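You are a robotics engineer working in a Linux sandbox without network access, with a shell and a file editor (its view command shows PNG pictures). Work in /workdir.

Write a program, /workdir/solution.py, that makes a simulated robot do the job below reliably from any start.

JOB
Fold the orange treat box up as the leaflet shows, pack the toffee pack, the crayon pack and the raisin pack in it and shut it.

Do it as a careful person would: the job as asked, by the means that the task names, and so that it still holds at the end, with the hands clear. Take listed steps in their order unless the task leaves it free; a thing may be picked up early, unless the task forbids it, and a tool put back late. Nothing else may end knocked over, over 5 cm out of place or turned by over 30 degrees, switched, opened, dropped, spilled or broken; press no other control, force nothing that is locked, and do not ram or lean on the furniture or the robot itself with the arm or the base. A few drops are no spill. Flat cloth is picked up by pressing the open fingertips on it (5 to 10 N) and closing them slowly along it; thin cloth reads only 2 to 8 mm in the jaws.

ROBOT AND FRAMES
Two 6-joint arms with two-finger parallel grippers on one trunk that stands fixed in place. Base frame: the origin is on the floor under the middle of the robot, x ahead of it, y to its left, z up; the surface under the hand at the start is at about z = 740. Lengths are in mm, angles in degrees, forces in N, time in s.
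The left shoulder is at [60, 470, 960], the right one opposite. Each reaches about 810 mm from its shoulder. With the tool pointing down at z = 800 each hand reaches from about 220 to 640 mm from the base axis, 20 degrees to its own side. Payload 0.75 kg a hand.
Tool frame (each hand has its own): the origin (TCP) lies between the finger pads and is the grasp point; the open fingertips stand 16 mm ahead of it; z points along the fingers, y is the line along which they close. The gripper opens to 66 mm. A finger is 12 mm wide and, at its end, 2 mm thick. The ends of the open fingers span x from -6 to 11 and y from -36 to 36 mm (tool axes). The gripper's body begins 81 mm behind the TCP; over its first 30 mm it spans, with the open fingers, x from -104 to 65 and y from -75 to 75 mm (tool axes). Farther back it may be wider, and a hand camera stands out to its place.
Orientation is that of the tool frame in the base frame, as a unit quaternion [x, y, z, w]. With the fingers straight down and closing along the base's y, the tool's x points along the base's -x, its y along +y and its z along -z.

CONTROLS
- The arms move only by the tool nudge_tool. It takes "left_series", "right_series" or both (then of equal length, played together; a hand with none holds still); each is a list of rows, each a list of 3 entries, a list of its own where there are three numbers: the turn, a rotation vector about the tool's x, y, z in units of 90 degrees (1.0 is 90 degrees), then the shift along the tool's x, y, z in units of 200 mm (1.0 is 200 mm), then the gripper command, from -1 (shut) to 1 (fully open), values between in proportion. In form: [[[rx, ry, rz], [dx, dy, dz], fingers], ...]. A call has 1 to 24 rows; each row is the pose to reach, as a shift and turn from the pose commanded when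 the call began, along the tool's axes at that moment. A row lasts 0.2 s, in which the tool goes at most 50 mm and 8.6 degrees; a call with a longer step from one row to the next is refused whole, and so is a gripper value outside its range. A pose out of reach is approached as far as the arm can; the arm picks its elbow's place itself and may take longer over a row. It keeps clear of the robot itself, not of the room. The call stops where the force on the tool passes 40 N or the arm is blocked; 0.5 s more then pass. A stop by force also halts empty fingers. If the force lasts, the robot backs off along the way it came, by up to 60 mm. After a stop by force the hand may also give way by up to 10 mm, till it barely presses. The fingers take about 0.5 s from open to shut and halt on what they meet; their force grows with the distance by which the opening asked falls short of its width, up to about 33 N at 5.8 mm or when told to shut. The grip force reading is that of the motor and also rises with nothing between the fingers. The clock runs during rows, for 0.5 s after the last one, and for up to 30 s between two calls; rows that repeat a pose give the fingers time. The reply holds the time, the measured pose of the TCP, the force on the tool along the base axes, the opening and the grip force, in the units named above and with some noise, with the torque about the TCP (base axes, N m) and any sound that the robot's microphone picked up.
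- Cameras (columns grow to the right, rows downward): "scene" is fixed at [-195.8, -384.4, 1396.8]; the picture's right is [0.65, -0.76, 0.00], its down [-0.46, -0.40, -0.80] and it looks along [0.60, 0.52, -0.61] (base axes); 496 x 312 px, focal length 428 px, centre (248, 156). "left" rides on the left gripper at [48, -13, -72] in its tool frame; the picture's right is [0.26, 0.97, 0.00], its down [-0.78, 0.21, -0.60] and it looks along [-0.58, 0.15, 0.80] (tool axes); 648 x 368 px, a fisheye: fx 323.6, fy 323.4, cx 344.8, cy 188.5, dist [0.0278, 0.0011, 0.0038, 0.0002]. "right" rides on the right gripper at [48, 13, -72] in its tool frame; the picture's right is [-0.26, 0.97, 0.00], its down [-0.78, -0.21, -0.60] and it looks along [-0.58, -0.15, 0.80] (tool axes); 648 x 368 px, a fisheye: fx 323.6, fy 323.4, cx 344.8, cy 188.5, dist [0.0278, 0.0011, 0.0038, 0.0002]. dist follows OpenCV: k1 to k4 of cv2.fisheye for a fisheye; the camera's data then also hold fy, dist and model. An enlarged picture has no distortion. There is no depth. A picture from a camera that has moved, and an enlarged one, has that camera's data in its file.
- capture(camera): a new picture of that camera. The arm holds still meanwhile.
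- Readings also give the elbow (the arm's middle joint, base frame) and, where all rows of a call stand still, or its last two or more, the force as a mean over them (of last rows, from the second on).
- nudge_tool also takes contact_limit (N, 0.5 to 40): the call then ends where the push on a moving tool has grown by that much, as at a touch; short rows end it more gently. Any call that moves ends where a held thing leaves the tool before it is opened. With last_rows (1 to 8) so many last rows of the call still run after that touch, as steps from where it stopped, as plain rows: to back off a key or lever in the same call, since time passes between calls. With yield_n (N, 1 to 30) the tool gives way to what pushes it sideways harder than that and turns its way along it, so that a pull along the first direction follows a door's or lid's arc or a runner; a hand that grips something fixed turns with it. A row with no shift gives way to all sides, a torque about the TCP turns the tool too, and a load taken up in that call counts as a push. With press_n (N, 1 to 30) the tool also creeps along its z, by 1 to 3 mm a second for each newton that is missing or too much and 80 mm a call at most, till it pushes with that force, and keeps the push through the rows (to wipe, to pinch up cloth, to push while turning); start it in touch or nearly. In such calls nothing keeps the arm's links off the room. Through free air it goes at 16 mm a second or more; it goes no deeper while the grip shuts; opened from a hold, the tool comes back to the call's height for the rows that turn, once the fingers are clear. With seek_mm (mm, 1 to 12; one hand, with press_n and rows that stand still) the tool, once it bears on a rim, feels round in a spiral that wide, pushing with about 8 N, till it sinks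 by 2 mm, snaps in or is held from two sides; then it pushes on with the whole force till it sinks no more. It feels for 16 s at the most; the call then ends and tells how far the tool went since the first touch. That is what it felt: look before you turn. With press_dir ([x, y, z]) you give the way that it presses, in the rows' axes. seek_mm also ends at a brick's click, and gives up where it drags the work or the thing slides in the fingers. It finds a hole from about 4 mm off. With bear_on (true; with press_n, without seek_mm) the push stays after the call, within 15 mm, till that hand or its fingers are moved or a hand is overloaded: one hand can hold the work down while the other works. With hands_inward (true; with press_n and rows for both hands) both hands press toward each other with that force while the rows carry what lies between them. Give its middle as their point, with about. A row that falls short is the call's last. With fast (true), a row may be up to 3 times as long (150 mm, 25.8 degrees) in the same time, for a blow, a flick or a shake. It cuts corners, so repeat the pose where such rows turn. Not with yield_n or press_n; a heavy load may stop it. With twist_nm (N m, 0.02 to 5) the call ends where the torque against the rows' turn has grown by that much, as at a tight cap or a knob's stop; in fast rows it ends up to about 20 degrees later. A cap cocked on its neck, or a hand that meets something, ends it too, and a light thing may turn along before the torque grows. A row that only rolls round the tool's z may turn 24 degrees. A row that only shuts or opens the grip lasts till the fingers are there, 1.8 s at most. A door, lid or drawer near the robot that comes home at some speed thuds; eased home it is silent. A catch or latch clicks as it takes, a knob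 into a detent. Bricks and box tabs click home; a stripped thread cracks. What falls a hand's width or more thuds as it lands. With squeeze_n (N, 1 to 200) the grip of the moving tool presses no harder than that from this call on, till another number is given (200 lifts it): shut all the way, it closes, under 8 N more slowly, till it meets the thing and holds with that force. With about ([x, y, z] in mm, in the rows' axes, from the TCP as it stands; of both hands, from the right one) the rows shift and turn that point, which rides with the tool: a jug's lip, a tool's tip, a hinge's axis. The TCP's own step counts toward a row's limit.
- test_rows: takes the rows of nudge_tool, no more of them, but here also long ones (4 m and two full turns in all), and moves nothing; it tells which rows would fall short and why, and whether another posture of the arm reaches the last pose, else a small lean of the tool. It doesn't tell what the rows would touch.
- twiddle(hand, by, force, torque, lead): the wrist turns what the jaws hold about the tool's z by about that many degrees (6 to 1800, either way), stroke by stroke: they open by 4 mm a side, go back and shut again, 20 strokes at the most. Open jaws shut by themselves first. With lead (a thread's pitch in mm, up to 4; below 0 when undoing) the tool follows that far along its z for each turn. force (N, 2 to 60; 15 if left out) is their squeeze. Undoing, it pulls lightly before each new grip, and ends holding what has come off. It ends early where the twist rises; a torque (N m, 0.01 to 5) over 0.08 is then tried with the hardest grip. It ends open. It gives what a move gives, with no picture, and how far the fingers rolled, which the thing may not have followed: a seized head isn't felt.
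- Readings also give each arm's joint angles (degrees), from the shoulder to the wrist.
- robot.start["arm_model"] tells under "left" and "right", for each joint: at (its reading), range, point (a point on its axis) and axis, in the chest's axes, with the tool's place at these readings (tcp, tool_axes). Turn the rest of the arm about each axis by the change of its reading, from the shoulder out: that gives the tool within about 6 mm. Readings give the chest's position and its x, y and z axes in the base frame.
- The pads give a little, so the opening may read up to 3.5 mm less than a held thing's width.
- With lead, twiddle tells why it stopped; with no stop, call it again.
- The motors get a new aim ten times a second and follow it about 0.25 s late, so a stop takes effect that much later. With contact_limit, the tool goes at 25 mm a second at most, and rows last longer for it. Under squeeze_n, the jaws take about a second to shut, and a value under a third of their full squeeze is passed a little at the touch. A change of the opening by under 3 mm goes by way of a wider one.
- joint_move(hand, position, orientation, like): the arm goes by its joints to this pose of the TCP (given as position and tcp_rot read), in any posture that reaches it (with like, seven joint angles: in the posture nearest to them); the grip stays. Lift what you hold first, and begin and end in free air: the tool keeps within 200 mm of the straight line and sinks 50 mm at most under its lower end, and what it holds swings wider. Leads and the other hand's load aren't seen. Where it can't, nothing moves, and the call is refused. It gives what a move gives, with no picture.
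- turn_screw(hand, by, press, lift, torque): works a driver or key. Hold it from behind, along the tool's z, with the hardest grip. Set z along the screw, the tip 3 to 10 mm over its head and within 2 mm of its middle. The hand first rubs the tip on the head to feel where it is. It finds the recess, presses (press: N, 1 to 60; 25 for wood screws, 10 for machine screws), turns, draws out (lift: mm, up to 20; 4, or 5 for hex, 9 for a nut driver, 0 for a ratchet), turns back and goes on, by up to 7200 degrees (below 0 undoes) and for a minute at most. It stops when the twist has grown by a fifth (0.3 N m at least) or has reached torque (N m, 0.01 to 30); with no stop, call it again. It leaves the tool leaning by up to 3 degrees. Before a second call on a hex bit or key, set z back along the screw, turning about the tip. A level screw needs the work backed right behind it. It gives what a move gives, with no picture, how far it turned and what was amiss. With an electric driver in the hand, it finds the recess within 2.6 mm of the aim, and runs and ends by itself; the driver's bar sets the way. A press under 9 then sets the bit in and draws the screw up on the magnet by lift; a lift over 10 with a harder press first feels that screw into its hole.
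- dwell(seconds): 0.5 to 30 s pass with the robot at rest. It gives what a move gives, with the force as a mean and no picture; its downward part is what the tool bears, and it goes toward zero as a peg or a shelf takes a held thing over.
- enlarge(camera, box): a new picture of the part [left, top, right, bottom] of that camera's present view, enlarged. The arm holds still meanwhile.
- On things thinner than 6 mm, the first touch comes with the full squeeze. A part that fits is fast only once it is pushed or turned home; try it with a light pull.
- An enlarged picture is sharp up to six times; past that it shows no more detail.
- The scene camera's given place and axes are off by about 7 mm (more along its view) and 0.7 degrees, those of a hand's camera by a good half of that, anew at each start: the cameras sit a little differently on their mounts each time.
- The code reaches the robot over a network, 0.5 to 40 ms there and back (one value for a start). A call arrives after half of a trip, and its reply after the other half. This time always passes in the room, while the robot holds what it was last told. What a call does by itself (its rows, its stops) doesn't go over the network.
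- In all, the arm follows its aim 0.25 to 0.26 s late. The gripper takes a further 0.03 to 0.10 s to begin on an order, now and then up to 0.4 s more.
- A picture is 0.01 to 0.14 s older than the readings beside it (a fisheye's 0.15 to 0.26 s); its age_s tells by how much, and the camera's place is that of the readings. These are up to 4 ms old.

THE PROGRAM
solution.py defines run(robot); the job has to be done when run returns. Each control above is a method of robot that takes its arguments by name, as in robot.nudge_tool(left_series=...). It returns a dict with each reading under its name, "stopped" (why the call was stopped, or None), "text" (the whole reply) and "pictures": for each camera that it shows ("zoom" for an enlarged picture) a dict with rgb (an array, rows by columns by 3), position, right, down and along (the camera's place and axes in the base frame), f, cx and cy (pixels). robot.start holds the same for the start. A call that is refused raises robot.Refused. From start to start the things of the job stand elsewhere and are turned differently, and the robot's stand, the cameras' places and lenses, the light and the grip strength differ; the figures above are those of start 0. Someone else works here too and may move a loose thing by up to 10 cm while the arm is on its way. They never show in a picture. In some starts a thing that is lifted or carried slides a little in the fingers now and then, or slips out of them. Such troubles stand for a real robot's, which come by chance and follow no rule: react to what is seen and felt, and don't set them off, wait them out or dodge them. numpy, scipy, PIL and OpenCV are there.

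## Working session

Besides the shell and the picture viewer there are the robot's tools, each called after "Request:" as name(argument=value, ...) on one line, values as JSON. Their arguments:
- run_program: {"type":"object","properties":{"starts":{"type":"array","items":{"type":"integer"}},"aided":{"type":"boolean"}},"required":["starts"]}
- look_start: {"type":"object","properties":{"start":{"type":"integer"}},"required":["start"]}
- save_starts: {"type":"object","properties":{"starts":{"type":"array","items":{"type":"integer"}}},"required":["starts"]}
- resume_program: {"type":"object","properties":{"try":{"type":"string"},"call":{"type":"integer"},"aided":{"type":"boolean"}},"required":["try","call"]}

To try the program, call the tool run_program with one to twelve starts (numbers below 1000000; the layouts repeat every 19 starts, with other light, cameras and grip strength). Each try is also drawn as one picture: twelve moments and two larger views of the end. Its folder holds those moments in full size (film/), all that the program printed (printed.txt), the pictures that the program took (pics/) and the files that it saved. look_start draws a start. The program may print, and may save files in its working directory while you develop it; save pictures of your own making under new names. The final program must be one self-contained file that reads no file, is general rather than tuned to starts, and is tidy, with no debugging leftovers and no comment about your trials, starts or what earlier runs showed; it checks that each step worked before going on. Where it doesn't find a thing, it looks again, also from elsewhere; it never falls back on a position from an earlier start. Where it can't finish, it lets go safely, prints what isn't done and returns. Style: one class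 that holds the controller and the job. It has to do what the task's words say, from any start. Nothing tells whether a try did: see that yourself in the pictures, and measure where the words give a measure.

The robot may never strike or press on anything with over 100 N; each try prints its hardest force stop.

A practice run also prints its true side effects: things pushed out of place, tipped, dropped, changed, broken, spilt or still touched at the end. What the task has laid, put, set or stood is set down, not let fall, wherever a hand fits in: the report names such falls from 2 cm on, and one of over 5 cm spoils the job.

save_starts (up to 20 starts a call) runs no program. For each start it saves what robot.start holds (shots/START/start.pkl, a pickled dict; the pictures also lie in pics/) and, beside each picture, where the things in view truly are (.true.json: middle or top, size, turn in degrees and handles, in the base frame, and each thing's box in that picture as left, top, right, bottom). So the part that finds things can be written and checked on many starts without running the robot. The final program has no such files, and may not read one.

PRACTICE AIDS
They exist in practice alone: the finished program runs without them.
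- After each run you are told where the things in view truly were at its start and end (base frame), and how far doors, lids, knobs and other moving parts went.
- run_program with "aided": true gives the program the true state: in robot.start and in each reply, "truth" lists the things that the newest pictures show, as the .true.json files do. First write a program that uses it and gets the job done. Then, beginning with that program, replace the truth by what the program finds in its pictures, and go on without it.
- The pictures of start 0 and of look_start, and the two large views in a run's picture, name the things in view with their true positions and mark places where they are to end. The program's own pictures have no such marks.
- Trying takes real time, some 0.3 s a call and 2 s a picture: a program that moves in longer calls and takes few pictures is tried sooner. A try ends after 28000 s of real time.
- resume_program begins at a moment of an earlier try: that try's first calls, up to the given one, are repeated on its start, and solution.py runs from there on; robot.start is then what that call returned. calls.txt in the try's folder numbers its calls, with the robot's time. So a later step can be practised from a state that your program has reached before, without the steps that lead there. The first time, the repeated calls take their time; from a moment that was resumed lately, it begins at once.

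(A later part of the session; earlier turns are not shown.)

```bash
cd /workdir && cat src/p_job.py
```

```text
    # ------------------------------------------------------------------ holding and moving the box

    def hold_flap(self, hand):
        """Presses the shut fingertips on the hand's own side flap while that lies flat."""
        frame = attitude(167, 41, -104) if hand == "left" else attitude(0, 40, 90)
        y = 112 if hand == "left" else -118
        self.approach(hand, (0, y, 70), frame, 0.0)
        self.move(hand, ((0, y, 11),), step=30, exact=True)
        self.move(hand, ((0, y, 4),), step=3, hold=1)
        self.press(hand, 15)
        self.holding[hand] = (0.0, [(0, 0, 6), (0, 0, 60)])

    def hold_front(self, hand, force=8):
        """Grips the front wall and bears down on it."""
        side = SIDE[hand]
        lean, y = (6, 22) if self.angles["left inner"] > 80 else (2, 26 + 4 * side)
        point = np.array([-51.5 - 0.58 * lean, side * y, 34])
        frame = turn(Y, -lean) @ attitude(side * 90, 42, -side * 90)
        self.approach(hand, point + (-9, side * 50, 75), frame, 30.0)
        self.move(hand, (point + (-4, side * 20, 35),), step=20, exact=True)
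        self.move(hand, (point,), step=10)
        self.holding[hand] = (26.0, [(-5, side * 20, 32), (-22, side * 100, 70)])
        self.grip(hand)
        self.bear(hand, force)
        self.move(hand, (point,))

    def grip(self, hand, force=200):
        """Shuts the fingers where they are aimed."""
        self.squeeze(force)
        self.follow({hand: [(self.arms[hand].goal, 0.0)]}, hold=3, free=False)

    def let_go(self, hand):
        """Ends a hand's hold on the box and draws it away."""
        if hand not in self.holding:
            return
        width, shifts = self.holding.pop(hand)
        if width:
            self.loosen(hand, width)
        self.relax(hand)
        point = self.tip(hand)
        self.move(hand, *[(point + shift,) for shift in shifts], step=15)

    def slide(self, hand, spot):
        """Slides the box to a spot by the wall that the hand grips."""
        pose, force = self.aim(hand), -self.arms[hand].push[2]
        self.bear(hand, 0)
        self.put_box(*spot, z=self.origin[2])
        self.move(hand, pose, hold=1)
        self.bear(hand, force)
        self.move(hand, pose)

    def stands_at(self, spot, within, degrees):
        pose = self.box_pose()
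        return np.linalg.norm(pose[:2] - spot) < within and abs(pose[2]) < degrees

    def drag_to(self, spot, within, degrees):
        """Drags and turns the flat box to a spot with two fingertips on its left flap."""
        point, frame = 163 * Y, attitude(-90, 15, 90)
        for _ in range(7):
            if self.stands_at(spot, within, degrees):
                return
            self.let_go("right")
            self.park("right")
            self.approach("left", point + 70 * UP, frame, FULL)
            self.move("left", (point + 14 * UP,), (point + 10 * UP,), step=30)
            self.move("left", (point + 5 * UP,), step=3, hold=1)
            self.bear("left", 10)
            self.move("left", (point + 4 * UP,), step=3)
            touch, before = np.r_[self.tip("left")[:2], 4], self.box_pose()
            start = self.to_base(touch)
            self.put_box(*spot, z=self.origin[2])
            end = touch + np.clip((self.to_base(touch) - start) / 3, -10, 10)
            self.move("left", (end, turn(UP, -before[2] / 10) @ frame), step=6, hold=1)
            self.insist(["left"])
            self.relax("left")
            self.move("left", (self.tip("left") + 4 * UP,), (self.tip("left") + 60 * UP,), step=10)
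            self.look("left", "top")
        raise Setback("the box does not follow the fingers")

    def bring(self, spot, within=15, degrees=6):
        """Slides the box to a spot by its front wall, unless it stands there."""
        for _ in range(2):
            if not self.stands_at(spot, within, degrees):
                for hand in HANDS:
                    self.let_go(hand)
                self.park("right")
                self.hold_front("left")
                self.slide("left", spot)
                self.let_go("left")
                self.look("left", "side", {"front": self.angles["front"]})

    # ------------------------------------------------------------------ walls and ears

    def lay_out(self):
        """Moves the packs out of the way and the flat box to where both hands can fold it."""
        self.park("left")
        self.find_packs(PACKS)
        awkward = [name for name, pack in self.packs.items() if not self.lies_well(pack, [])]
        for _ in range(2 * len(PACKS)):
            if awkward:
                name = self.easiest(awkward)
                self.put_aside(name)
                awkward = [other for other in awkward if other != name]
        self.park("right")
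        self.look("left", "top")
        self.drag_to(FOLDING_SPOT, 7, 3)

    def tip_up_ear(self, x):
        """Raises a flat ear a little by pinching its edge, so that a finger can get under it."""
        self.approach("left", *pinch_pose(x, 75, 60, -2.6, 60, 60))
        self.move("left", pinch_pose(x, 75, 10, -2.6, 60, 60), step=30, exact=True)
        self.move("left", pinch_pose(x, 75, 3.5, -2.6, 60, 60), step=3)
        self.move("left", pinch_pose(x, 62, 3.5, -2.6, 60, 60), step=3, hold=1)
        y = self.tip("left")[1] - 30
        self.bear("left", 12)
        self.move("left", pinch_pose(x, y, 3.5, -2.6, 60, 60), step=3)
        self.squeeze(8)
        self.move("left", pinch_pose(x, y, 3.5, -2.6, 58, 40), step=6, hold=1)
        tilts = np.linspace(0, 38, 10)
        self.move("left", *[pinch_pose(x, y, 3.5 + t / 25, t, 58.5 - t * t / 420, 36) for t in tilts], step=12)
        self.bear("left", 0)
        self.move("left", pinch_pose(x, y, 9, 38, 55, 36), pinch_pose(x, y, 12, 38, FULL, FULL), step=6, hold=1)
        self.move("left", pinch_pose(x, y, 60, 23, FULL, FULL), step=20)

    def crank_wall(self, wall):
        """Takes a wall by its ear and folds it right over, so that it springs back to about upright."""
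        end = ENDS[wall]
        point, frame = crank_pose(end, 0)
        sin, cos = sin_cos(self.angles["left %s ear" % wall])
        edge, inside = np.array([point[0], 80 + 48 * cos, max(CARD / 2 + 48 * sin, 16)]), point + (0, 2, 4)
        outside = np.maximum(edge + 16 * unit(edge - inside), (-np.inf, -np.inf, 16))
        self.approach("left", outside + (0, -6, 48), frame, 24.0)
        self.move("left", (outside,), step=20, exact=True)
        self.move("left", (edge,), (inside,), step=4, hold=1)
        self.move("left", (point + 2 * UP,))
        self.holding["left"] = (30.0, [(0, 4, 10), (12 * (end > 0), 22, 70), (18 * (end > 0), 28, 110)])
        self.grip("left")
        self.move("left", *[crank_pose(end, angle) for angle in range(10, 171, 5)], step=14, hold=1)
        self.wait(10)
        self.move("left", *[crank_pose(end, angle) for angle in range(140, 79, -10)], step=14, hold=1)
        self.let_go("left")

    def raise_walls(self):
        """Stands up the back wall and the front wall."""
        flat = [wall for wall in ENDS if self.angles[wall] < 30]
        if len(flat) == len(ENDS):
            self.drag_to(FOLDING_SPOT, 12, 4)
        self.hold_flap("right")
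        self.look("left", "ears")
        for attempt in range(5):
            low = [wall for wall in flat if self.angles["left %s ear" % wall] < 12]
            if not low:
                break
            if attempt == 4:
                raise Setback("an ear does not come up")
            for wall in low:
                self.tip_up_ear(70 * ENDS[wall])
            self.look("left", "ears", {"left %s ear" % wall: 20 for wall in low})
        for wall in flat:
            self.crank_wall(wall)
            self.look("left", "side", {wall: 78, "left %s ear" % wall: 5})
            if self.angles[wall] < 60:
                raise Setback("the %s wall does not stand" % wall)

    def fold_ear(self, hand, wall):
        """Sweeps an ear right round, so that it springs back to about square."""
        side, standing = SIDE[hand], self.angles[wall]
        start, frame = ear_pose(hand, wall, standing, 0, 38)
        self.approach(hand, start + (0, side * 42, 45), frame, 0.0)
        self.move(hand, (start + (0, side * 18, 10),), step=30, exact=True)
        self.move(hand, (start,), step=15)
        self.move(hand, *[ear_pose(hand, wall, standing, angle) for angle in range(0, 161, 10)], step=10, hold=2)
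        self.move(hand, *[ear_pose(hand, wall, standing, angle) for angle in range(140, 59, -20)], step=12)
        point = self.aim(hand)[0]
        self.move(hand, (point + (0, side * 25, 50),), (point + (0, side * 30, 100),), step=20)

    def fold_ears(self):
        """Folds in the four ears, each pair while the other hand holds the box down."""
        self.bring(FOLDING_SPOT, 18, 6)
        for hand in HANDS:
            walls = [wall for wall in ENDS if self.angles["%s %s ear" % (hand, wall)] < 55]
            if not walls:
                continue
            if OTHER[hand] not in self.holding:
                self.let_go(hand)
                self.park(hand)
                self.hold_flap(OTHER[hand])
                self.look(hand, "side")
            for wall in walls:
                self.fold_ear(hand, wall)
            self.look(hand, "side", {"back": 76, **{"%s %s ear" % (hand, wall): 82 for wall in walls}})
            if any(self.angles["%s %s ear" % (hand, wall)] < 55 for wall in walls):
                raise Setback("a %s ear still stands out" % hand)

    def push_up_back(self):
        """Pushes the back wall, which the ears have drawn outward, upright again by the lid's wing."""
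        self.approach("right", (125, -150, 100), attitude(0, 38, 85), 0.0)
        self.move("right", ((125, -88, 90),), step=25)
        self.move("right", ((54, -88, 95),), step=10, hold=2)
        self.move("right", ((100, -100, 95),), ((100, -150, 120),), step=20)

    def raise_side(self, hand):
        """Gets a finger under a side flap while the other hand tips the box, raises the flap and creases its top."""
        side, holder = SIDE[hand], OTHER[hand]
        self.approach(hand, *ramp_pose(side, 202, 50))
        self.move(hand, ramp_pose(side, 202, 6), step=20, exact=True)
        point, frame = self.aim(holder)
        pivot = -side * (84 if self.angles[holder + " inner"] > 80 else 190) * Y
        swing = turn(X, side * np.degrees(31 / (190 + abs(pivot[1]))))
        self.bear(holder, 0)
        self.move(holder, (pivot + swing @ (point - pivot) + 2 * UP, swing @ frame), step=5, hold=1)
        self.move(hand, ramp_pose(side, 165, 6), hold=1)
        self.move(holder, (point, frame), step=5)
        self.bear(holder, 15)
        self.move(holder, (point,))
        self.move(hand, *[under_flap(side, angle) for angle in range(18, 85, 6)], step=12, hold=1)
        self.move(hand, *[ramp_pose(side, y, z) for y, z in CREASE], step=5, hold=2)
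        self.move(hand, *[ramp_pose(side, y, z) for y, z in ((62, 70), (75, 92), (110, 114), (150, 125))], step=12)

    def roll_side(self, hand):
        """Rolls a raised side flap over the ears and squeezes it down till its tab clicks."""
        side, clicks = SIDE[hand], self.clicks
        way = [roll_pose(side, *step) for step in (ROLL_AGAIN if self.angles[hand + " inner"] > 40 else ROLL)]
        self.approach(hand, way[0][0] + 55 * UP, *way[0][1:])
        self.move(hand, way[0], step=20, exact=True)
        self.move(hand, *way[1:-3], hold=1)
        self.angles.update({hand + " outer": 49, hand + " top": 45, hand + " inner": 64})
        self.holding[hand] = (24.0, [(0, side * 3, 60), (0, side * 60, 100)])
        self.move(hand, *way[-3:], step=6, hold=1)
        self.move(hand, roll_pose(side, 59, 26, 36), roll_pose(side, 60, 14, 30), step=6, hold=1)
        for force in (15, 18, 20):
            self.squeeze(200)
            self.move(hand, (roll_pose(side, 75, 14, 10)[0], None, 0.0), step=20, hold=5)
            self.squeeze(20)
            self.bear(hand, force)
            with suppress(Setback):
                self.move(hand, (roll_pose(side, 75, 5, 10)[0],), step=3, hold=6)
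            self.loosen(hand, 22.0)
            if self.clicks > clicks:
                break
            self.move(hand, (roll_pose(side, 75, 17, 10)[0],), hold=1)
        else:
            raise Setback("the %s wall's tab does not click" % hand)
        self.angles.update({hand + " outer": 89, hand + " top": 84, hand + " inner": 96},
                           **{"%s %s ear" % (hand, wall): 89 for wall in ENDS})
        self.let_go(hand)

    def fold_side(self, hand):
        """Folds one double side wall while the other hand holds the front wall."""
        outer = hand + " outer"
        self.bring(FOLDING_SPOT, 20, 8)
        if hand == "right" and self.angles["back"] < 83:
            if "left" not in self.holding:
                self.hold_flap("left")
                self.look("right", "side")
            self.push_up_back()
        self.let_go(hand)
        self.park(hand)
        self.let_go(OTHER[hand])
        self.hold_front(OTHER[hand], 15)
        self.look(hand, "side", {"back": 85, "front": 87})
        for _ in range(2):
            if self.angles[outer] < 33:
                self.raise_side(hand)
                self.look(hand, "side", {outer: 42, hand + " top": 30, hand + " inner": 10})
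        if self.angles[outer] < 33:
            raise Setback("the %s side flap does not come up" % hand)
        if hand == "right":
            self.push_up_back()
        self.roll_side(hand)

    def fold_sides(self):
        """Folds up both double side walls and slides the tray to where it is packed."""
        for hand in HANDS[::-1]:
            if self.angles[hand + " inner"] < 80:
                self.fold_side(hand)
        if "right" in self.holding:
            self.park("left")
            self.slide("right", PACKING_SPOT)
            self.let_go("right")
        self.look("left", "side", {"back": 84, "front": 84})
        if min(self.angles[hand + " outer"] for hand in HANDS) < 78:
            raise Setback("a side wall has sprung open")

    # ------------------------------------------------------------------ packs

    def beside(self, name):
        """The other packs that lie on the table."""
        return [pack for key, pack in self.packs.items() if key != name]

    def has_room(self, pack, frame, others, box, margin):
        """Whether the right hand, with these tool axes, fits round a pack and just above it."""
        others = np.concatenate([[(0, 0, 0)]] + [pack_points(other) for other in others])
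        box = np.concatenate([[(0, 0, 0)], box[box[:, 2] > TABLE + 12]])
        for rise in (0, CARRY + 10):
            q = self.posture("right", pack.place + rise * UP, frame)
            if q is None or q[4] < 0.2 or abs(q[3]) > 1.8:
                return False
            shape = arm_shape(self.arms["right"], q, pack.size[1] + 18)
            if (room_left(shape, self.edge, max(600, pack.place[0] + 40)) < 7 + margin / 4
< truncated lines 302-359 >
... + 22 * UP,), step=20, exact=True)
        self.move("right", (point,), step=6, hold=1)
        self.grip("right", 15)
        self.carried = name
        self.check_load()
        self.move("right", (point + CARRY * UP,), step=10)
        return lean

    def carry(self, point, frame):
        """Carries a pack low, along the free lane, to above a point of the base frame."""
        here = self.pose("right", aimed=True)[0]
        past_lid = abs(here[0] - point[0]) > 40 and max(here[0], point[0]) > 420
        way = [(here[0], LANE), (point[0], LANE)] if past_lid else []
        poses = [(np.array([x, y, here[2]]), frame, None) for x, y in way + [point[:2]]]
        self.follow({"right": self.plan("right", poses, 20.0)}, hold=1)
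        self.check_load()

    def check_load(self):
        name = self.carried
        if not -5 < self.reply["right_grip_width"] - self.packs[name].size[1] < 8:
            self.carried = None
            raise Setback("the %s pack is not in the fingers" % name)

    def release_pack(self, point, *away):
        """Lowers the carried pack to a point, opens the fingers a little and draws them back."""
        self.check_load()
        self.move("right", (point,), step=6, hold=1)
        self.check_load()
        self.squeeze(200)
        self.move("right", (point, None, self.packs[self.carried].size[1] + 5), step=20, hold=2)
        self.carried = None
        self.move("right", *away, step=15)

    def put_aside(self, name):
        """Sets a pack down on a free spot near the table's right edge."""
        frame = attitude(0, self.take_pack(name, LEANS), 0)
        pack, others, box = self.packs[name], self.beside(name), self.to_base(box_points(self.angles))
        taken = np.concatenate([pack_points(other) for other in others] + [box])[:, :2]
        for spot in ((x, y) for y in (-176, -150, -120) for x in range(300, 561, 10) if x < 440 or y > LANE - 5):
            laid = SimpleNamespace(size=pack.size, yaw=0.0, values=np.r_[spot, 0.0], place=np.r_[spot, pack.place[2]])
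            if (cdist(pack_points(laid)[:, :2], taken).min() > 16 and self.has_room(laid, frame, others, box, 4.0)
                    and self.lies_well(laid, others, 16.0)):
                break
        else:
            raise Setback("there is no free spot for the %s pack" % name)
        self.carry(laid.place, frame)
        self.settle(["right"])
        point = self.to_box(laid.place)
        self.release_pack(point, (point + 45 * UP,))
        self.packs[name] = laid

    def free_place(self, width):
        """Where across the tray's floor a pack of this width goes: the first in the middle, the others beside it."""
        if not self.packed:
            return 0.0
        edges = [y + side * PACKS[name].size[0] / 2 for name, y in self.packed.items() for side in (-1, 1)]
        side, edge = min((1, max(edges)), (-1, -min(edges)), key=lambda option: option[1])
        return side * (min(edge + 12, 62 - width) + width / 2)

    def put_in(self, name):
        """Carries a pack to the tray, over its wall, and lays it in its place."""
        self.take_pack(name, [PACKING_LEAN])
        size, level = self.packs[name].size, attitude(0, PACKING_LEAN, 0)
        self.carry(self.to_base((-15, -170, 0)), self.axes @ level)
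        self.look_again()
        across = self.free_place(size[1])
        tilt = 15 * np.sign(across)
        frame = turn(X, tilt) @ level
        point = np.array([4, across, CARD + size[2] / 2 + size[1] / 2 * abs(sin_cos(tilt)[0])])
        above, high = point + (-14, 0, 47), 72 + size[2] / 2
        self.move("right", ((-15, -135, high), level), ((-15, across, high), frame), (above,), step=18, exact=True)
        self.release_pack(point, (point + (-5, 0, 30),), (above + 15 * UP,), ((-20, across / 2, 115), level))
        del self.packs[name]
        self.count_packs()
        if name not in self.packed:
            raise Setback("the %s pack does not lie in the box" % name)

    def look_again(self):
        """Checks with the waiting left hand's camera that the box is still where it was."""
        before = self.box_pose(), self.origin[2]
        self.look("left")
        if np.abs(self.box_pose() - before[0]).max() < 7:
            self.put_box(*before[0], before[1])

    def count_packs(self):
        """Looks into the tray and notes where across it the packs lie."""
        self.look("right", "front")
        self.packed = {}
        for name in PACKS:
            fit = locate_pack(self.view, name, TABLE + CARD)
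            if fit and np.all(np.abs(self.to_box(fit.place)[:2]) < (35, 62)):
                self.packed[name] = self.to_box(fit.place)[1]
                self.packs.pop(name, None)

    def fill(self):
        """Lays the three packs side by side in the tray."""
        self.bring(PACKING_SPOT)
        self.approach("left", *WATCH)
        self.count_packs()
        missing = [name for name in PACKS if name not in self.packed]
        if missing:
            self.find_packs(missing)
        while missing:
            ready = [name for name in missing if self.lies_well(self.packs[name], self.beside(name), 6.0)]
            name = ready[0] if ready else self.easiest(missing)
            if not ready:
                self.put_aside(name)
            self.put_in(name)
            missing.remove(name)
        if len(self.packed) < len(PACKS):
            raise Setback("not all packs lie in the box")

    # ------------------------------------------------------------------ lid

    def lid_state(self):
        """How far the lid is forward of upright, and the back wall's fold."""
        return self.angles["back"] + self.angles["lid"] - 90, self.angles["back"]

    def fold_wing(self, hand):
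        """Rolls a lid wing far over, so that it springs back to about square."""
        side, name = SIDE[hand], hand + " wing"
        for _ in range(3):
            if self.angles[name] > 79:
                return
            poses = {angle: wing_pose(side, angle, *self.lid_state()) for angle in range(-30, 151)}
            first = int(np.clip(self.angles[name], -30, 90))
            point, frame = poses[first]
            self.approach(hand, point - 70 * frame[:, 2] + (0, side * 10, 10), frame, 44.0)
            self.move(hand, (point - 45 * frame[:, 2],), step=20, exact=True)
            self.move(hand, (point,), hold=1)
            self.holding[hand] = (26.0, [-50 * poses[96][1][:, 2] + (0, side * 10, 0)])
            self.grip(hand)
            self.move(hand, *[poses[angle] for angle in range(150, first, -5)[::-1]], step=14, hold=2)
            self.wait(4)
            self.move(hand, *[poses[angle] for angle in (140, 130, 120, 110, 96)], step=14)
            self.let_go(hand)
            self.look(hand, "front", {name: 84, "lid": self.angles["lid"]})
        if self.angles[name] <= 76:
            raise Setback("the %s does not stay folded" % name)

    def fold_wings(self):
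        """Folds both lid wings, each while the other hand holds the front wall."""
        if self.angles["right wing"] <= 76:
            self.park("right")
            self.look("left", "side")
            self.hold_front("left")
            self.slide("left", RIGHT_WING_SPOT)
            self.look("right", "front", {"lid": self.angles["lid"]})
            self.fold_wing("right")
            self.park("right")
            self.slide("left", CLOSING_SPOT)
            self.let_go("left")
            self.look("left", "side")
        self.bring(CLOSING_SPOT)
        if self.angles["left wing"] <= 76:
            self.park("left")
            self.hold_front("right")
            self.look("left", "side", {"lid": self.angles["lid"]})
            self.fold_wing("left")

    def fold_tuck(self):
        """Creases the tuck flap and swings the lid down by it, so that the lid stays leaning over the tray."""
        if self.angles["tuck"] > 30 and self.lid_state()[0] > 15:
            return
        self.bring(CLOSING_SPOT)
        if "right" not in self.holding:
            self.park("left")
            self.hold_front("right")
        self.look("left", "side", {"lid": self.angles["lid"], "tuck": self.angles["tuck"]})
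        slope, back = self.lid_state()
        poses = [tuck_pose(angle, slope, back, np.interp(angle, (0, 60, 100), (26, 14, 8)))
                 for angle in np.linspace(self.angles["tuck"], 100, 20)]
        point, frame = poses[0]
        self.approach("left", point - 60 * frame[:, 2] + 20 * UP, frame, 40.0)
        self.move("left", (point - 45 * frame[:, 2],), step=20, exact=True)
        self.move("left", (point,), hold=1)
        self.holding["left"] = (30.0, [(0, 40, 5), (0, 60, 80)])
        self.grip("left")
        self.move("left", *poses[1:], step=14, hold=3)
        self.move("left", tuck_pose(85, slope, back), tuck_pose(72, slope + 2, back), step=10)
        self.let_go("right")
        self.bear("left", 3)
        slopes = np.linspace(slope + 6, 60, 16)
        self.move("left", *[tuck_pose(np.interp(s, (0, 60), (72, 50)), s, back) for s in slopes], hold=1)
        self.bear("left", 0)
        self.move("left", *[tuck_pose(50, s, back) for s in (56, 50, 44)], hold=1)
        point, frame = tuck_pose(48, 42, back)
        up = frame[:, 1] * np.sign(frame[2, 1])
        self.move("left", (point + 5 * up, frame, 14.0), (point + 12 * up, frame, 30.0), hold=2)
        self.move("left", (point + 12 * up + 38 * Y,), (point + (0, 60, 80),), step=12)
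        del self.holding["left"]
        self.look("left", "side", {"back": 90, "lid": 30, "tuck": 48})
        if self.angles["tuck"] <= 30 or self.lid_state()[0] <= 15:
            raise Setback("the lid does not stay down")

    def back_up(self):
        """Stands the left fingers on the table behind the box, so that it cannot slide away."""
        self.approach("left", (85, 100, 90), attitude(0, 8, -106), 60.0)
        self.move("left", ((85, 0, 79),), ((82, 0, 64),), ((80, 0, 16),), step=20, exact=True)
        self.move("left", ((70, 0, 13),), step=4, hold=1)
        self.move("left", ((70, 0, 5),), step=3, hold=1)
        self.press("left", 10)
        self.holding["left"] = (0.0, [(5, 0, 6), (12, 0, 70)])

    def tuck_in(self):
        """Folds the tuck flap under with one fingertip and, with the other on the lid, leads it into the box."""
        def push(*poses, step=4):
            self.move("right", *poses, step=step, hold=1)
            self.insist(["right"], 1)

        shift = 6.0
        self.move("right", *[tuck_straddle(55, 55, 0, width, 24) for width in (10, 29, 48)], hold=2)
        for slope, angle in ((55, 70), (56, 86), (57, 101), (58, 106)):
            push(tuck_straddle(slope, angle, shift, 48.0))
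        push(tuck_straddle(58, 106, shift, 38.0), tuck_straddle(58, 106, shift), step=2)
        for slope in (64, 70, 75):
            push(tuck_straddle(slope, 106, shift))
        for _ in range(4):
            if self.pose("right")[0][2] - self.pose("right", aimed=True)[0][2] < 6:
                break
            shift += 2
            push(tuck_straddle(75, 106, shift))
        self.arms["right"].extra *= 0.5
        self.move("right", tuck_straddle(75, 100, shift - 2, 29.0), step=3)
        self.arms["right"].extra *= 0
        self.move("right", tuck_straddle(75, 100, shift - 5, 29.0), step=3, hold=1)

    def shut(self):
        """Tucks the flap in and presses the lid home."""
        self.bring(CLOSING_SPOT)
        (slope, back), angle = self.lid_state(), self.angles["tuck"]
        point, frame, _ = tuck_touch(slope, angle, back, 14)
        self.approach("right", point + (0, -70, 15), frame, 0.0)
        self.move("right", (point,), step=15, exact=True)
        self.move("right", *[tuck_touch(s, angle + 4, back) for s in np.linspace(slope, 55, 6)], step=5, hold=1)
        self.holding["right"] = (0.0, [(-10, 0, 10), (-25, -70, 70)])
        self.look("left", "side", {"lid": 142 - back})
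        self.back_up()
        self.tuck_in()
        self.let_go("left")
        self.move("left", ((60, 38, 95), *lid_touch(74, 6, 12)[1:]), lid_touch(74, 6, 12), step=15, exact=True)
        self.move("left", lid_touch(77, 6, -1), step=4, hold=1)
        self.let_go("right")
        self.move("left", lid_touch(84, 6, -1), lid_touch(92, 6, -2), step=4, hold=1)
        self.press("left", 12)
        self.wait(5)
        self.move("left", lid_touch(90, 6, 6), lid_touch(90, 6, 70), step=10)
        self.angles.update(back=91, lid=89, tuck=88)
        self.park("right")
        self.wait(8)
        self.look("left", "side", {"lid": 89})
        if self.lid_state()[0] < 84:
            raise Setback("the lid has sprung open")

    # ------------------------------------------------------------------ the job

    def stand_clear(self):
        """Sets down or lets go of whatever the hands hold and draws them back."""
        for hand in [hand for hand in HANDS[::-1] if hand not in self.holding] + list(self.holding)[::-1]:
            self.relax(hand)
            try:
                if hand == "right" and self.carried:
                    name = self.carried
                    point = self.to_box(self.packs[name].place)
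                    self.move(hand, (np.r_[point[:2], max(self.tip(hand)[2], point[2])],), step=15)
                    self.release_pack(point, (point + 45 * UP,))
                if hand not in self.holding and self.tip(hand)[2] < 100:
                    self.holding[hand] = (0.0, [(0, SIDE[hand] * 3, 15), (0, SIDE[hand] * 20, 110 - self.tip(hand)[2])])
                self.let_go(hand)
                self.park(hand)
            except Setback as setback:
                print("While drawing back:", setback)
        self.squeeze(200)

    def steps(self):
        return [("finding the flat box", self.calibrate), ("laying it out", self.lay_out),
                ("raising the front and back walls", self.raise_walls), ("folding in the ears", self.fold_ears),
                ("folding the side walls", self.fold_sides), ("packing", self.fill),
                ("folding the wings", self.fold_wings), ("folding the tuck flap", self.fold_tuck),
                ("shutting the lid", self.shut)]

    def attempt(self, what, step):
        """Does a step, trying again after a setback; tells whether it worked."""
        for count in range(TRIES):
            try:
                if count and step != self.calibrate:
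                    self.look("left", "side", dict(self.angles))
                step()
                return True
            except Setback as setback:
                print("Setback while %s: %s." % (what, setback))
                self.stand_clear()
        return False

    def do_job(self):
        steps = self.steps()
        while steps and self.attempt(*steps[0]):
            steps.pop(0)
        self.stand_clear()
        undone = ", ".join(what for what, _ in steps)
        print("Not done: %s." % undone if undone else "The box is folded, packed and shut.")
```

```bash
cd /workdir && sed -n 296,365p src/p_job.py && cat runs/092_start119/out.txt | cut -c1-220 | tail -120; ls runs/092_start119 runs/092_start119/film | head -60
```

```text
        for rise in (0, CARRY + 10):
            q = self.posture("right", pack.place + rise * UP, frame)
            if q is None or q[4] < 0.2 or abs(q[3]) > 1.8:
                return False
            shape = arm_shape(self.arms["right"], q, pack.size[1] + 18)
            if (room_left(shape, self.edge, max(600, pack.place[0] + 40)) < 7 + margin / 4
                    or gap_to_hand(shape, box) < margin or gap_to_hand(shape, others) < 2 + margin / 8):
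                return False
        return True

    def grip_frame(self, pack, others, leans, box, margin=4.0):
        """Tool axes, and their lean, in which the right hand can take a pack across its width."""
        for tilt, lean in product((0, 7, 14, 20, -10, -20, 28, -30), leans):
            for yaw in (pack.yaw, pack.yaw - np.copysign(180, pack.yaw))[:1 + (abs(pack.yaw) > 60)]:
                frame = turn(heading(yaw), -tilt) @ attitude(yaw, lean, yaw)
                if self.has_room(pack, frame, others, box, margin):
                    return frame, lean
        return None, None

    def lies_well(self, pack, others, margin=8.0):
        """Whether a pack is clear of the folding and can be taken from there once the tray stands."""
        rim = pack_points(pack)
        x, y = np.abs(rim[:, 0] - FOLDING_SPOT[0]), FOLDING_SPOT[1] - rim[:, 1]
        if self.angles["right inner"] < 80:
            swept = np.concatenate([placed([box_points({})], *pose)[0]
                                    for pose in np.linspace(self.box_pose(), (*FOLDING_SPOT, 0), 4)])
            if np.any((x < 40 + margin / 2) & (y < 232 + margin / 2) | (x < 100 + margin / 2) & (y < 180 + margin / 2)):
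                return False
            if cdist(rim[:, :2], swept[:, :2]).min() < 4 + margin:
                return False
        tray = placed([box_points(TRAY)], *PACKING_SPOT, 0)[0]
        return pack.place[1] < -70 and self.grip_frame(pack, others, [PACKING_LEAN], tray, margin)[1] is not None

    def easiest(self, names):
        """One of these packs that can be taken now, else a pack that is in the way of that."""
        box = self.to_base(box_points(self.angles))
        for name in sorted(self.packs, key=lambda name: (name not in names, self.packs[name].place[1])):
            if self.grip_frame(self.packs[name], self.beside(name), LEANS, box)[1] is not None:
                return name
        raise Setback("the %s pack is out of the hand's reach" % names[0])

    def take_pack(self, name, leans):
        """Looks at a pack from above, grips it and lifts it a little; returns the tool's lean."""
        for _ in range(4):
            expected = self.packs[name].place
            tips = [np.maximum(np.r_[expected[:2], 0] - (55 + back, back / 2, 0), (250, -165, TABLE + 135))
                    for back in range(0, 200, 20)]
            tip = next((tip for tip in tips if self.posture("right", tip, attitude(0)) is not None), tips[-1])
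            self.travel("right", tip, attitude(0), FULL, hold=2)
            pack = locate_pack(self.snap("right"), name)
            if not pack or pack.share < 0.6 or pack.good < 60:
                self.find_packs([name])
                continue
            self.packs[name] = pack
            if np.linalg.norm(pack.place - expected) < 25:
                break
        else:
            raise Setback("the %s pack is not where it was seen" % name)
        frame, lean = self.grip_frame(pack, self.beside(name), leans, self.to_base(box_points(self.angles)))
        if frame is None:
            raise Setback("the %s pack is out of the hand's reach" % name)
        point = self.to_box(pack.place)
        self.travel("right", pack.place + (CARRY + 10) * UP, frame, pack.size[1] + 18)
        self.move("right", (point + 22 * UP,), step=20, exact=True)
        self.move("right", (point,), step=6, hold=1)
        self.grip("right", 15)
        self.carried = name
        self.check_load()
        self.move("right", (point + CARRY * UP,), step=10)
        return lean
MARK calibrate call 0 t 0.0 wall 0 {} 08:28:14
  cal [401.1  88.9   2.3] miss [2.8 2.  2.7 1.9 1.9 1.2 1.2 1.8 0.7 1.5 1.3 2.1 2.2] good [205, 160, 295, 284, 150, 266, 175, 298, 291, 239, 220, 256, 189]
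    left [-3.1 -0.5  0.2  6.7  0.9 -0.7  1.2 -2.1  2.7  0.6  0.4 -0.3] fingers [ 1.4 -2.7  3.5] 274
    right [-0.1 -0.4  0.5  0.3 -1.  -3.2  3.9 -0.2 -3.2 -0.1 -0.  -0.2] fingers [ 3.2  0.3 -2.8] 273
MARK lay_out call 34 t 69.8 wall 156 {'nud': 112, 'cap': 41} 08:30:51
  edge -248.5
  pack crayon [ 542.6 -110.7   -3. ] g198 0.99 h17
  pack raisin [ 522.1 -186.8   -1.4] g95 0.83 h18
  pack toffee [ 339.5 -168.9   -9.3] g121 0.96 h18
  look 40 g227 0.98 at[400.9 89.4 2.4] z-0 err[1.9 0.4 0.4]
  look 50 g240 0.98 at[362.6 119.3 3.5] z-0 err[1.6 0.3 0.5]
  look 60 g239 0.98 at[366.8 105. 0.9] z-0 err[1.8 1. 0.9]
  look 70 g231 0.98 at[366.2 106.8 0.4] z-0 err[1.2 0.8 0.4]
MARK raise_walls call 70 t 125.8 wall 260 {'nud': 204, 'cap': 52} 08:32:35
  look 79 g244 1.00 at[364. 104.2 1.1] z-0 err[1. 0.2 0.1]
  look 105 g242 0.99 at[364.3 101.8 0.9] z0 err[1.3 0.8 -0.1] lbe=20~3 lfe=15~4
  look 125 g172 0.92 at[361.5 101.2 1.6] z0 err[0.5 0.2 0.6] B=80~1(80) lbe=1~2
  look 143 g160 0.85 at[364. 99.6 1.5] z0 err[1. -0.4 0.5] F=81~1(80) lfe=2~1
MARK fold_ears call 143 t 287.7 wall 645 {'nud': 527, 'cap': 63, 'dwe': 49} 08:39:00
  look 166 g173 0.85 at[364.2 99.6 1.5] z0 err[1.2 -0.4 0.5] B=79~1(78) lbe=78~24 lfe=80~23
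  look 178 g173 0.93 at[361.6 103.4 -0.5] z0 err[2.6 1.4 0.5]
  look 199 g206 1.00 at[361.5 103.7 -0.4] z0 err[2.5 0.7 0.6] B=75~1(75) rbe=80~24 rfe=80~24
MARK fold_sides call 199 t 408.1 wall 890 {'nud': 764, 'cap': 69, 'dwe': 49} 08:43:04
  look 215 g189 0.99 at[362.1 106.4 -0.9] z-0 err[2.1 0.4 0.1] F=84~1(84) B=86~1(84)
  look 229 g190 0.99 at[364.1 106.6 -1. ] z0 err[2.1 1.6 0. ] ro=47~1 rt=24~7 ri=20~7
   ! 241 stopped in row 8 (right hand): the held thing left the tool; the commanded pose is now the measured one
   ! 244 heard: click
  look 263 g136 0.91 at[363.4 95. -0.3] z-0 err[1.4 -1. -0.3] F=85~1(87) B=88~1(86)
  look 277 g131 0.97 at[363.5 96. -0.3] z-0 err[1.5 -1. 0.7] lo=46~1(48) lt=29~9 li=23~9
   ! 287 heard: click
  look 300 g144 0.98 at[360.4 56.2 1.9] z0 err[3.4 -0.8 0.9] F=86~1(86) B=86~1
MARK fill call 300 t 594.8 wall 1331 {'nud': 1192, 'cap': 79, 'dwe': 49} 08:50:25
  look 303 g172 0.90 at[361.2 56.3 1.6] z-0 err[4.2 -0.7 0.6]
  pack toffee [ 340.4 -166.9   -8.4] g84 0.72 h18
  edge -249.0
  pack crayon [ 542.9 -109.5   -2.8] g205 0.99 h17
  pack raisin [ 522.7 -185.6   -1.3] g90 0.80 h18
  pack toffee [ 339.6 -168.2   -8.5] g121 0.95 h18
  pack crayon [ 543.8 -109.7   -2.8] g169 0.97 h17
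  look 317 g187 0.99 at[359. 57.9 2. ] z-0 err[2. 0.9 1. ]
  look 326 g164 0.91 at[361.8 57.3 1.7] z-0 err[3.8 -0.7 0.7]
  pack crayon [372.9  56.4   1.8] g98 0.81 h17
  pack toffee [ 340.1 -166.4   -8.4] g84 0.71 h18
  pack toffee [ 339.7 -168.7   -8.3] g138 0.96 h18
  look 338 g194 0.99 at[359.9 58.4 2.2] z-0 err[1.9 0.4 1.2]
  look 347 g149 0.89 at[358.9 63.6 -1.5] z-0 err[3.9 -0.4 0.5]
  pack crayon [373.3  47.8  -2.2] g99 0.85 h17
  pack toffee [369.5 101.8  -0.8] g91 0.91 h18
  pack raisin [ 522.1 -186.2   -0.5] g113 0.93 h18
  look 359 g186 0.99 at[356.8 64.9 -1.1] z-0 err[1.8 0.9 0.9]
  look 368 g170 0.91 at[362.8 63.1 -1.8] z-0 err[3.8 -0.9 0.2]
  pack crayon [370.9  44.1   0.7] g118 0.99 h17
  pack toffee [374.  101.8  -1.5] g96 0.94 h18
  pack raisin [361.7  10.7   0.7] g77 0.96 h18
MARK fold_wings call 368 t 692.5 wall 1487 {'nud': 1326, 'cap': 98, 'dwe': 49} 08:53:01
  look 371 g146 0.99 at[361. 63.8 -1.5] z0 err[2. -0.2 0.5]
  look 384 g154 0.91 at[372.2 -25.2 -1.5] z1 err[4.2 -2.2 -0.5] L=-2~3
  look 400 g140 0.84 at[371.1 -24. -2.1] z0 err[3.1 -2. -1.1] L=-12~5 rw=83~2
  look 409 g139 0.82 at[380. 75.1 1.8] z-0 err[2. 0.1 0.8] L=-9~2(-1) T=-2~2(-13)
  look 420 g127 0.81 at[378.6 74.3 1.8] z0 err[1.6 -0.7 -0.2] L=-4~2
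  look 434 g143 0.97 at[379.5 73.8 2. ] z0 err[1.5 -0.2 -0. ] L=-6~4 lw=84~1
MARK fold_tuck call 434 t 812.9 wall 1757 {'nud': 1562, 'cap': 109, 'dwe': 70} 08:57:31
  look 436 g140 0.97 at[380.3 74.3 3.3] z-0 err[2.3 0.3 1.3] L=-2~1 T=-13~2
  look 456 g170 0.97 at[387.2 71.3 0.9] z-0 err[1.2 -0.7 -0.1] B=93~1 L=27~1(29) T=49~3(48)
MARK shut call 456 t 862.6 wall 1880 {'nud': 1681, 'cap': 112, 'dwe': 70} 08:59:34
  look 465 g137 0.88 at[386.4 71.2 0.8] z-0 err[0.4 0.2 -0.2] L=54~1(53)
  look 507 g146 0.96 at[387.4 70.5 1.3] z-0 err[1.4 0.5 0.3] L=78~1(76) T=88~3(96)
Setback while shutting the lid: the lid has sprung open.
  look 510 g151 0.94 at[388.5 69.7 1.4] z-0 err[2.5 -0.3 0.4] lt=82~23(88)
  look 517 g150 0.97 at[393.4 70.7 2.4] z-0 err[1.4 -0.3 0.4] L=78~1(76) lt=82~3(88) rw=81~3(88)
  look 567 g151 0.98 at[385.3 73.2 3.4] z-0 err[1.3 1.2 0.4] L=78~1(76) T=88~3(96) lt=82~3(88)
Setback while shutting the lid: the lid has sprung open.
Not done: shutting the lid.
runs/092_start119:
calibrate.pkl
calls.txt
f040.pkl
f050.pkl
f060.pkl
f070.pkl
f079.pkl
f105.pkl
f125.pkl
f143.pkl
f166.pkl
f178.pkl
f199.pkl
f215.pkl
f229.pkl
f263.pkl
f277.pkl
f300.pkl
f303.pkl
f317.pkl
f326.pkl
f338.pkl
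f347.pkl
f359.pkl
f368.pkl
f371.pkl
f384.pkl
f400.pkl
f409.pkl
f420.pkl
f434.pkl
f436.pkl
f456.pkl
f465.pkl
f507.pkl
f510.pkl
f517.pkl
f567.pkl
fill.pkl
film
film.png
fold_ears.pkl
fold_sides.pkl
fold_tuck.pkl
fold_wings.pkl
lay_out.pkl
log.txt
out.txt
pics
printed.txt
raise_walls.pkl
shut.pkl
solution.py
v004.pkl
v007.pkl
v009.pkl
v011.pkl
v013.pkl
v015.pkl
```

```bash
cd /workdir && ls runs/092_start119/pics | tail -40; ls runs/092_start119/film; cat mont.py; cat ev; cat lg; cat src/b_box.py src/d_poses.py
```

```text
371_right.json
371_right.png
373_right.json
373_right.png
384_left.json
384_left.png
393_right.json
393_right.png
395_right.json
395_right.png
406_left.json
406_left.png
415_right.json
415_right.png
418_left.json
418_left.png
432_right.json
432_right.png
449_right.json
449_right.png
458_left.json
458_left.png
469_left.json
469_left.png
484_left.json
484_left.png
486_left.json
486_left.png
507_left.json
507_left.png
517_left.json
517_left.png
560_left.json
560_left.png
563_left.json
563_left.png
570_left.json
570_left.png
622_left.json
622_left.png
00_0s.png
01_46s.png
02_89s.png
03_129s.png
04_188s.png
05_271s.png
06_337s.png
07_463s.png
08_639s.png
09_789s.png
10_925s.png
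11_1054s.png
import sys, cv2, numpy as np, pickle
def mont(ims, cols, out):
    h=max(i.shape[0] for i in ims); w=max(i.shape[1] for i in ims)
    rows=(len(ims)+cols-1)//cols
    M=np.zeros((rows*h,cols*w,3),np.uint8)
    for k,i in enumerate(ims):
        M[k//cols*h:k//cols*h+i.shape[0],k%cols*w:k%cols*w+i.shape[1]]=i
    cv2.imwrite(out,M)
if __name__=='__main__':
    out=sys.argv[1]; cols=int(sys.argv[2]); sc=float(sys.argv[3])
    ims=[]
    for p in sys.argv[4:]:
        i=cv2.imread(p); i=cv2.resize(i,None,fx=sc,fy=sc,interpolation=cv2.INTER_AREA if sc<1 else cv2.INTER_CUBIC)
        cv2.putText(i,p[-24:],(3,12),0,0.4,(0,255,0),1)
        ims.append(i)
    mont(ims,cols,out)
#!/bin/bash
# ev RUN CALL [before] [after]: compact log around a call
R=/workdir/runs/$1; awk -v c=$2 -v a=${3:-4} -v b=${4:-2} '$1>=c-a && $1<=c+b' $R/log.txt | grep -v settle | sed -E 's/^([0-9]+) t[0-9]+ ([a-z_]+):([0-9]+)[<a-z_]*/\1 \2/; s/\.[0-9]([] ])/\1/g; s/\.([] ])/\1/g; s/ t0 / /; s/ [lr][fb]e=(7[0-9]|8[0-9]|90)//g; s/ \]/]/g; s/-0([] ])/0\1/g' | cut -c1-${W:-170}
#!/bin/bash
# lg [RUN] [pattern]: compact log
R=${1:-$(/workdir/last)}; [ -d "$R" ] || R=/workdir/runs/$R
grep -E "${2:-.}" $R/log.txt | grep -v settle | sed -E 's/^([0-9]+) t[0-9]+ ([a-z_]+):([0-9]+)[<a-z_]*/\1 \2/; s/\.[0-9]([] ])/\1/g; s/\.([] ])/\1/g; s/ t0 / /; s/ [lr][fb]e=(89|90)//g' | cut -c1-${W:-170}


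# The box's own frame: origin under the middle of its floor, x toward the lid, y to the left, z up.
CARD = 3.0
# Each pack's size, and its colour as weights of a pixel's warmth and redness.
PACKS = {
    "crayon": SimpleNamespace(size=(30, 70, 17), tint=(-4.5, 0.0), warm=-1),
    "toffee": SimpleNamespace(size=(36, 62, 18), tint=(6.0, -11.0), warm=1),
    "raisin": SimpleNamespace(size=(34, 50, 18), tint=(-5.2, 7.5), warm=1)}


def both_sides(half):
    return half + [(x, -y) for x, y in half[::-1]]


def box_panels():
    """Each panel of the flat blank: its parent, a point of its crease, the way out from there, its outline."""
    panels = {
        "floor": (None, (0, 0), (1, 0), both_sides([(-51.5, 83.2), (51.5, 83.2)])),
        "front": ("floor", (-51.5, 0), (-1, 0),
                  both_sides([(-89.5, 0.5), (-91, 5.5), (-95, 9.3), (-100, 10.7), (-100, 81.7), (-51.5, 81.7)])),
        "back": ("floor", (51.5, 0), (1, 0), both_sides([(51.5, 81.7), (100.5, 81.7)])),
        "lid": ("back", (100.5, 0), (1, 0), both_sides([(100.5, 73), (200.6, 73)])),
        "tuck": ("lid", (200.6, 0), (1, 0),
                 both_sides([(200.6, 68.2), (221, 68.2), (229, 67.5), (236, 63), (241, 56), (242.7, 46)]))}
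    ear = [(98.5, 80), (96.5, 104), (81, 128.3), (57.5, 128.3), (54, 124.5), (54, 80)]
    for side, sign in zip(HANDS, (1, -1)):
        for name, parent, crease, outline in (
                ("back ear", "back", 80, ear), ("front ear", "front", 80, [(-x, y) for x, y in ear]),
                ("outer", "floor", 83.2, [(-52.7, 83.2), (-52.7, 132.2), (52.7, 132.2), (52.7, 83.2)]),
                ("top", side + " outer", 132.2, [(-52.7, 132.2), (-52.7, 134), (-48.7, 134), (-48.7, 139),
                                                 (48.7, 139), (48.7, 134), (52.7, 134), (52.7, 132.2)]),
                ("inner", side + " top", 139, [(-48.7, 139), (-45.8, 187.5), (-9.7, 187.5), (-8, 190.5),
                                               (8, 190.5), (9.7, 187.5), (45.8, 187.5), (48.7, 139)]),
                ("wing", "lid", 72, [(102.5, 72), (104, 79), (109, 86), (118, 95), (130, 104), (145, 112.6),
                                     (179, 112.6), (194, 73.5), (194, 72)])):
            panels[side + " " + name] = (parent, (0, sign * crease), (0, sign), [(x, sign * y) for x, y in outline])
    return {name: SimpleNamespace(parent=parent, crease=np.r_[crease, CARD / 2], axis=np.cross(np.r_[out, 0.0], UP),
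                                  outline=np.array(outline, float))
            for name, (parent, crease, out, outline) in panels.items()}


PANELS = box_panels()
HINGES = [name for name in PANELS if name != "floor"]
ENDS = {"back": 1, "front": -1}
TRAY = {"back": 84, "front": 84, **{name: 90 for name in HINGES if name.endswith(("ear", "outer", "top", "inner"))}}


def folded(angles):
    """For each panel, the turn and the shift that take points of the flat blank to where these folds put them."""
    places = {None: (np.eye(3), np.zeros(3))}
    for name, panel in PANELS.items():
        frame, shift = places[panel.parent]
        step = rot(panel.axis * np.radians(angles.get(name, 0.0)))
        places[name] = frame @ step, shift + frame @ (panel.crease - step @ panel.crease)
    return places




# Where the hands wait, and where on the table the box stands for each part of the job, within both arms' reach.
PARKED = {"left": np.array([340.0, 310.0, 950.0]), "right": np.array([340.0, -230.0, 950.0])}
FOLDING_SPOT, PACKING_SPOT, RIGHT_WING_SPOT, CLOSING_SPOT = (362, 112), (360, 55), (368, -25), (382, 75)
# Poses (fingertips, facing, lean, toward) from which each hand's camera is calibrated on the flat blank.
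SURVEY = {
    "left": [((370, 191, 898), 164, 43, 12), ((391, 151, 855), -55, 50, -73), ((303, 253, 893), -41, 46, -126),
             ((300, 150, 900), 0, 0, 0), ((490, 246, 855), 47, 42, -151), ((359, 80, 835), 24, 49, 46),
             ((504, 226, 863), 155, 38, -62)],
    "right": [((292, 36, 876), -37, 30, -9), ((323, 107, 909), -36, 38, 87), ((300, -20, 880), 20, 20, 40),
              ((348, -45, 867), 88, 43, 1), ((340, -32, 845), 103, 34, -53), ((334, -118, 857), 62, 50, 114),
              ((493, -56, 864), 108, 48, 111)]}
# Poses from which the right hand looks for the packs.
SEARCH = [((285, -95, 950), 0, 20, 180), ((270, 0, 930), -8, 28, 160), ((390, -60, 950), 0, 10, 160),
          ((290, -170, 940), 0, 24, 180), ((300, 40, 910), -10, 25, 130)]
# Poses in the box's frame from which a hand looks at the box.
LOOKS = {
    "left": {"top": ((-60, 60, 150), 0, 0, 0), "ears": ((5, 150, 150), -90, 12, -90),
             "side": ((15, 130, 190), -90, 12, -90), "front": ((-70, 40, 190), 0, 10, 0)},
    "right": {"top": ((-60, -70, 150), 0, 15, 45), "side": ((15, -130, 190), 90, 15, 90),
              "front": ((-70, -20, 190), 0, 15, 20)}}
WATCH = (0, 170, 190), attitude(-90, 20, -90), FULL
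# The attitudes (facing, lean, toward) of the hand that sweeps an ear, with the ear at 0, 50 and 130 degrees.
EAR_ATTITUDES = {("left", "back"): [(180, 45, -83), (172, 45, -60), (132, 45, -56)],
                 ("left", "front"): [(188, 38, -108), (175, 38, -95), (168, 38, -90)],
                 ("right", "back"): [(60, 41, 100), (27, 31, 55), (-20, 36, 24)],
                 ("right", "front"): [(-20, 23, 92), (-28, 24, 85), (-34, 24, 82)]}
# The outer fingertip's way (y, z) as it creases the top of an upright side flap.
CREASE = [(82, 69), (74, 68), (66, 62), (61, 54), (61, 48)]
# The inner fingertip's way (y, z, opening, tilt) over a raised side flap, and over one that was rolled before.
ROLL = [(165, 54, 46, 10), (135, 56, 46, 10), (110, 68, 46, 10), (88, 73, 46, 10), (72, 71, 46, 10),
        (62, 60, 46, 10), (58, 50, 46, 10), (58, 36, 42, 10)]
ROLL_AGAIN = [(110, 62, 50, 34), (80, 62, 50, 34), (46, 64, 50, 34), (54, 56, 36, 22), (58, 48, 32, 12),
              (58, 36, 34, 10)]
# How far the fingers lean forward on a pack that goes into the tray, and on one that is only put aside.
PACKING_LEAN, LEANS = 28, (28, 18, 8, 0, -10, 40)
# The y along which a pack is carried past the lid and the cabinet, and how high above the table.
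LANE, CARRY = -148.0, 30.0
# The turn that leans the right hand away from the left arm while both work on the lid.
ASIDE = turn(Y, -10)
TRIES = 4


def sin_cos(degrees):
    return np.sin(np.radians(degrees)), np.cos(np.radians(degrees))


def swung(out, normal, degrees):
    """The way out from a crease and the inward normal of a flap that is folded up from a panel."""
    sin, cos = sin_cos(degrees)
    return out * cos + normal * sin, normal * cos - out * sin


def stand_off(normal, frame):
    """How far the middle of the shut fingertips stays from the middle of a card that they touch."""
    return CARD / 2 + 5.5 * abs(normal @ frame[:, 0]) + 2 * abs(normal @ frame[:, 1])


def pinch_pose(x, y, z, tilt, span, width):
    """One fingertip on a wall beside its left ear, the other farther out and raised by the tilt."""
    return np.array([x, y, z]) + turn(X, tilt) @ Y * span / 2, attitude(0, tilt, 90), width


def crank_pose(end, angle):
    """The fingers on the left ear of the back (end 1) or front wall (end -1), rolled along with the wall."""
    out, normal = swung(end * X, UP, angle)
    lean = np.interp(angle, (0, 60, 120, 170), (45, 38, 38, 45))
    fingers = attitude(0, lean, np.interp(angle, (60, 140), (-90, -90 if end > 0 else -104)))[:, 2]
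    along, closing = swung(Y, normal, np.degrees(np.arctan(fingers @ normal / (fingers @ Y))))
    frame = np.c_[np.cross(closing, fingers), closing, fingers]
    frame = frame * (-1, -1, 1) if frame[:, 0] @ out < 0 else frame
    return np.array([end * 51.5, 80, CARD / 2]) + 25 * out + 29 * along + 12 * fingers, frame


def ear_pose(hand, wall, standing, angle, gap=0.0):
    """The shut fingertips behind an ear that is folded by this angle, on a wall that stands at that one."""
    frame = attitude(*(np.interp(angle, (0, 50, 130), knots) for knots in zip(*EAR_ATTITUDES[hand, wall])))
    out, normal = swung(ENDS[wall] * X, UP, standing)
    along, inward = swung(SIDE[hand] * Y, normal, angle)
    point = np.array([ENDS[wall] * 51.5, SIDE[hand] * 80, CARD / 2]) + np.interp(angle, (0, 120), (11, 20)) * out
    point = point + 35 * along - inward * (stand_off(inward, frame) + gap)
    return np.maximum(point, (-np.inf, -np.inf, 16)), frame


def ramp_pose(side, y, z, width=56.0):
    """The outer fingertip at this place across a side flap, its pad leaning like a ramp."""
    frame = turn(X, -side * 34) @ attitude(0)
    return np.array([0, side * y, z]) - side * frame[:, 1] * width / 2, frame, width


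def under_flap(side, angle):
    """The outer finger under a side flap that is raised by this angle: first the pad bears it, then the tip."""
    (sin, cos), (ramp_sin, ramp_cos) = sin_cos(angle), sin_cos(max(angle, 51))
    return ramp_pose(side, 81 + 106 * cos - 36 * ramp_cos, CARD / 2 + 106 * sin - 36 * ramp_sin)


def roll_pose(side, y, z, width, tilt=0.0):
    """The inner fingertip at this place across a side flap, the other one outside it."""
    frame = turn(X, -side * tilt) @ attitude(0, 30, 0)
    return np.array([0, side * y, z + 2.6]) + side * frame[:, 1] * width / 2, frame, width


def lid_axes(slope, back):
    """The lid's crease, the way out along it and its inward normal, with the lid this far forward of upright."""
    return np.array([51.5, 0, CARD / 2]) + 49 * swung(X, UP, back)[0], *swung(UP, -X, slope)


def wing_pose(side, angle, slope, back):
    """The fingers on a lid wing from above, rolled along with it."""
    crease, out, normal = lid_axes(slope, back)
    along = swung(side * Y, normal, angle)[0]
    fingers, across = swung(-out, -along, np.interp(angle, (0, 50, 110, 150), (15, 15, 28, 25)))
    return crease + side * 72 * Y + 62 * out + 29 * along, np.c_[-across, np.cross(across, fingers), fingers]


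def tuck_pose(angle, slope, back, slant=8.0):
    """The fingers on the tuck flap from its left end, rolled along with it."""
    crease, out, normal = lid_axes(slope, back)
    along = swung(out, normal, angle)[0]
    fingers, across = swung(-Y, -along, slant)
    return crease + 100 * out + 55 * Y + 22 * along, np.c_[-across, np.cross(across, fingers), fingers]


def tuck_touch(slope, angle, back, gap=0.0):
    """The shut fingertips on the outside of the tuck flap."""
    frame = attitude(90, np.interp(slope + angle, (80, 100), (24, 36)), 0) @ ASIDE
    crease, out, normal = lid_axes(slope, back)
    along, inward = swung(out, normal, angle)
    return crease - 15 * Y + 100 * out + 22 * along - inward * (stand_off(inward, frame) + gap), frame, 0.0


def tuck_straddle(slope, angle, shift, width=None, reach=27.0):
    """The lower fingertip on the outside of the tuck flap; without a width, the upper one is on the lid."""
    lean = np.clip(np.interp(slope + angle, (100, 160), (36, 48)) + max(slope - 58, 0) / 4, 30, 52)
    closing = swung(X, UP, lean)[0]
    crease, out, normal = lid_axes(slope, 92)
    along, inward = swung(out, normal, angle)
    point = 100 * out + reach * along - inward * CARD / 2
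    width = -(point @ normal + CARD / 2) / (closing @ normal) if width is None else width
    return crease + (shift, -12, 0) + point + closing * width / 2, attitude(90, lean, 0) @ ASIDE, width


def lid_touch(slope, shift, gap):
    """The shut fingertips on the outside of the lid."""
    frame = attitude(0, 8, -90)
    crease, out, normal = lid_axes(slope, 84)
    return crease + (shift, 38, 0) + 52 * out - normal * (stand_off(normal, frame) + gap), frame, 0.0
```

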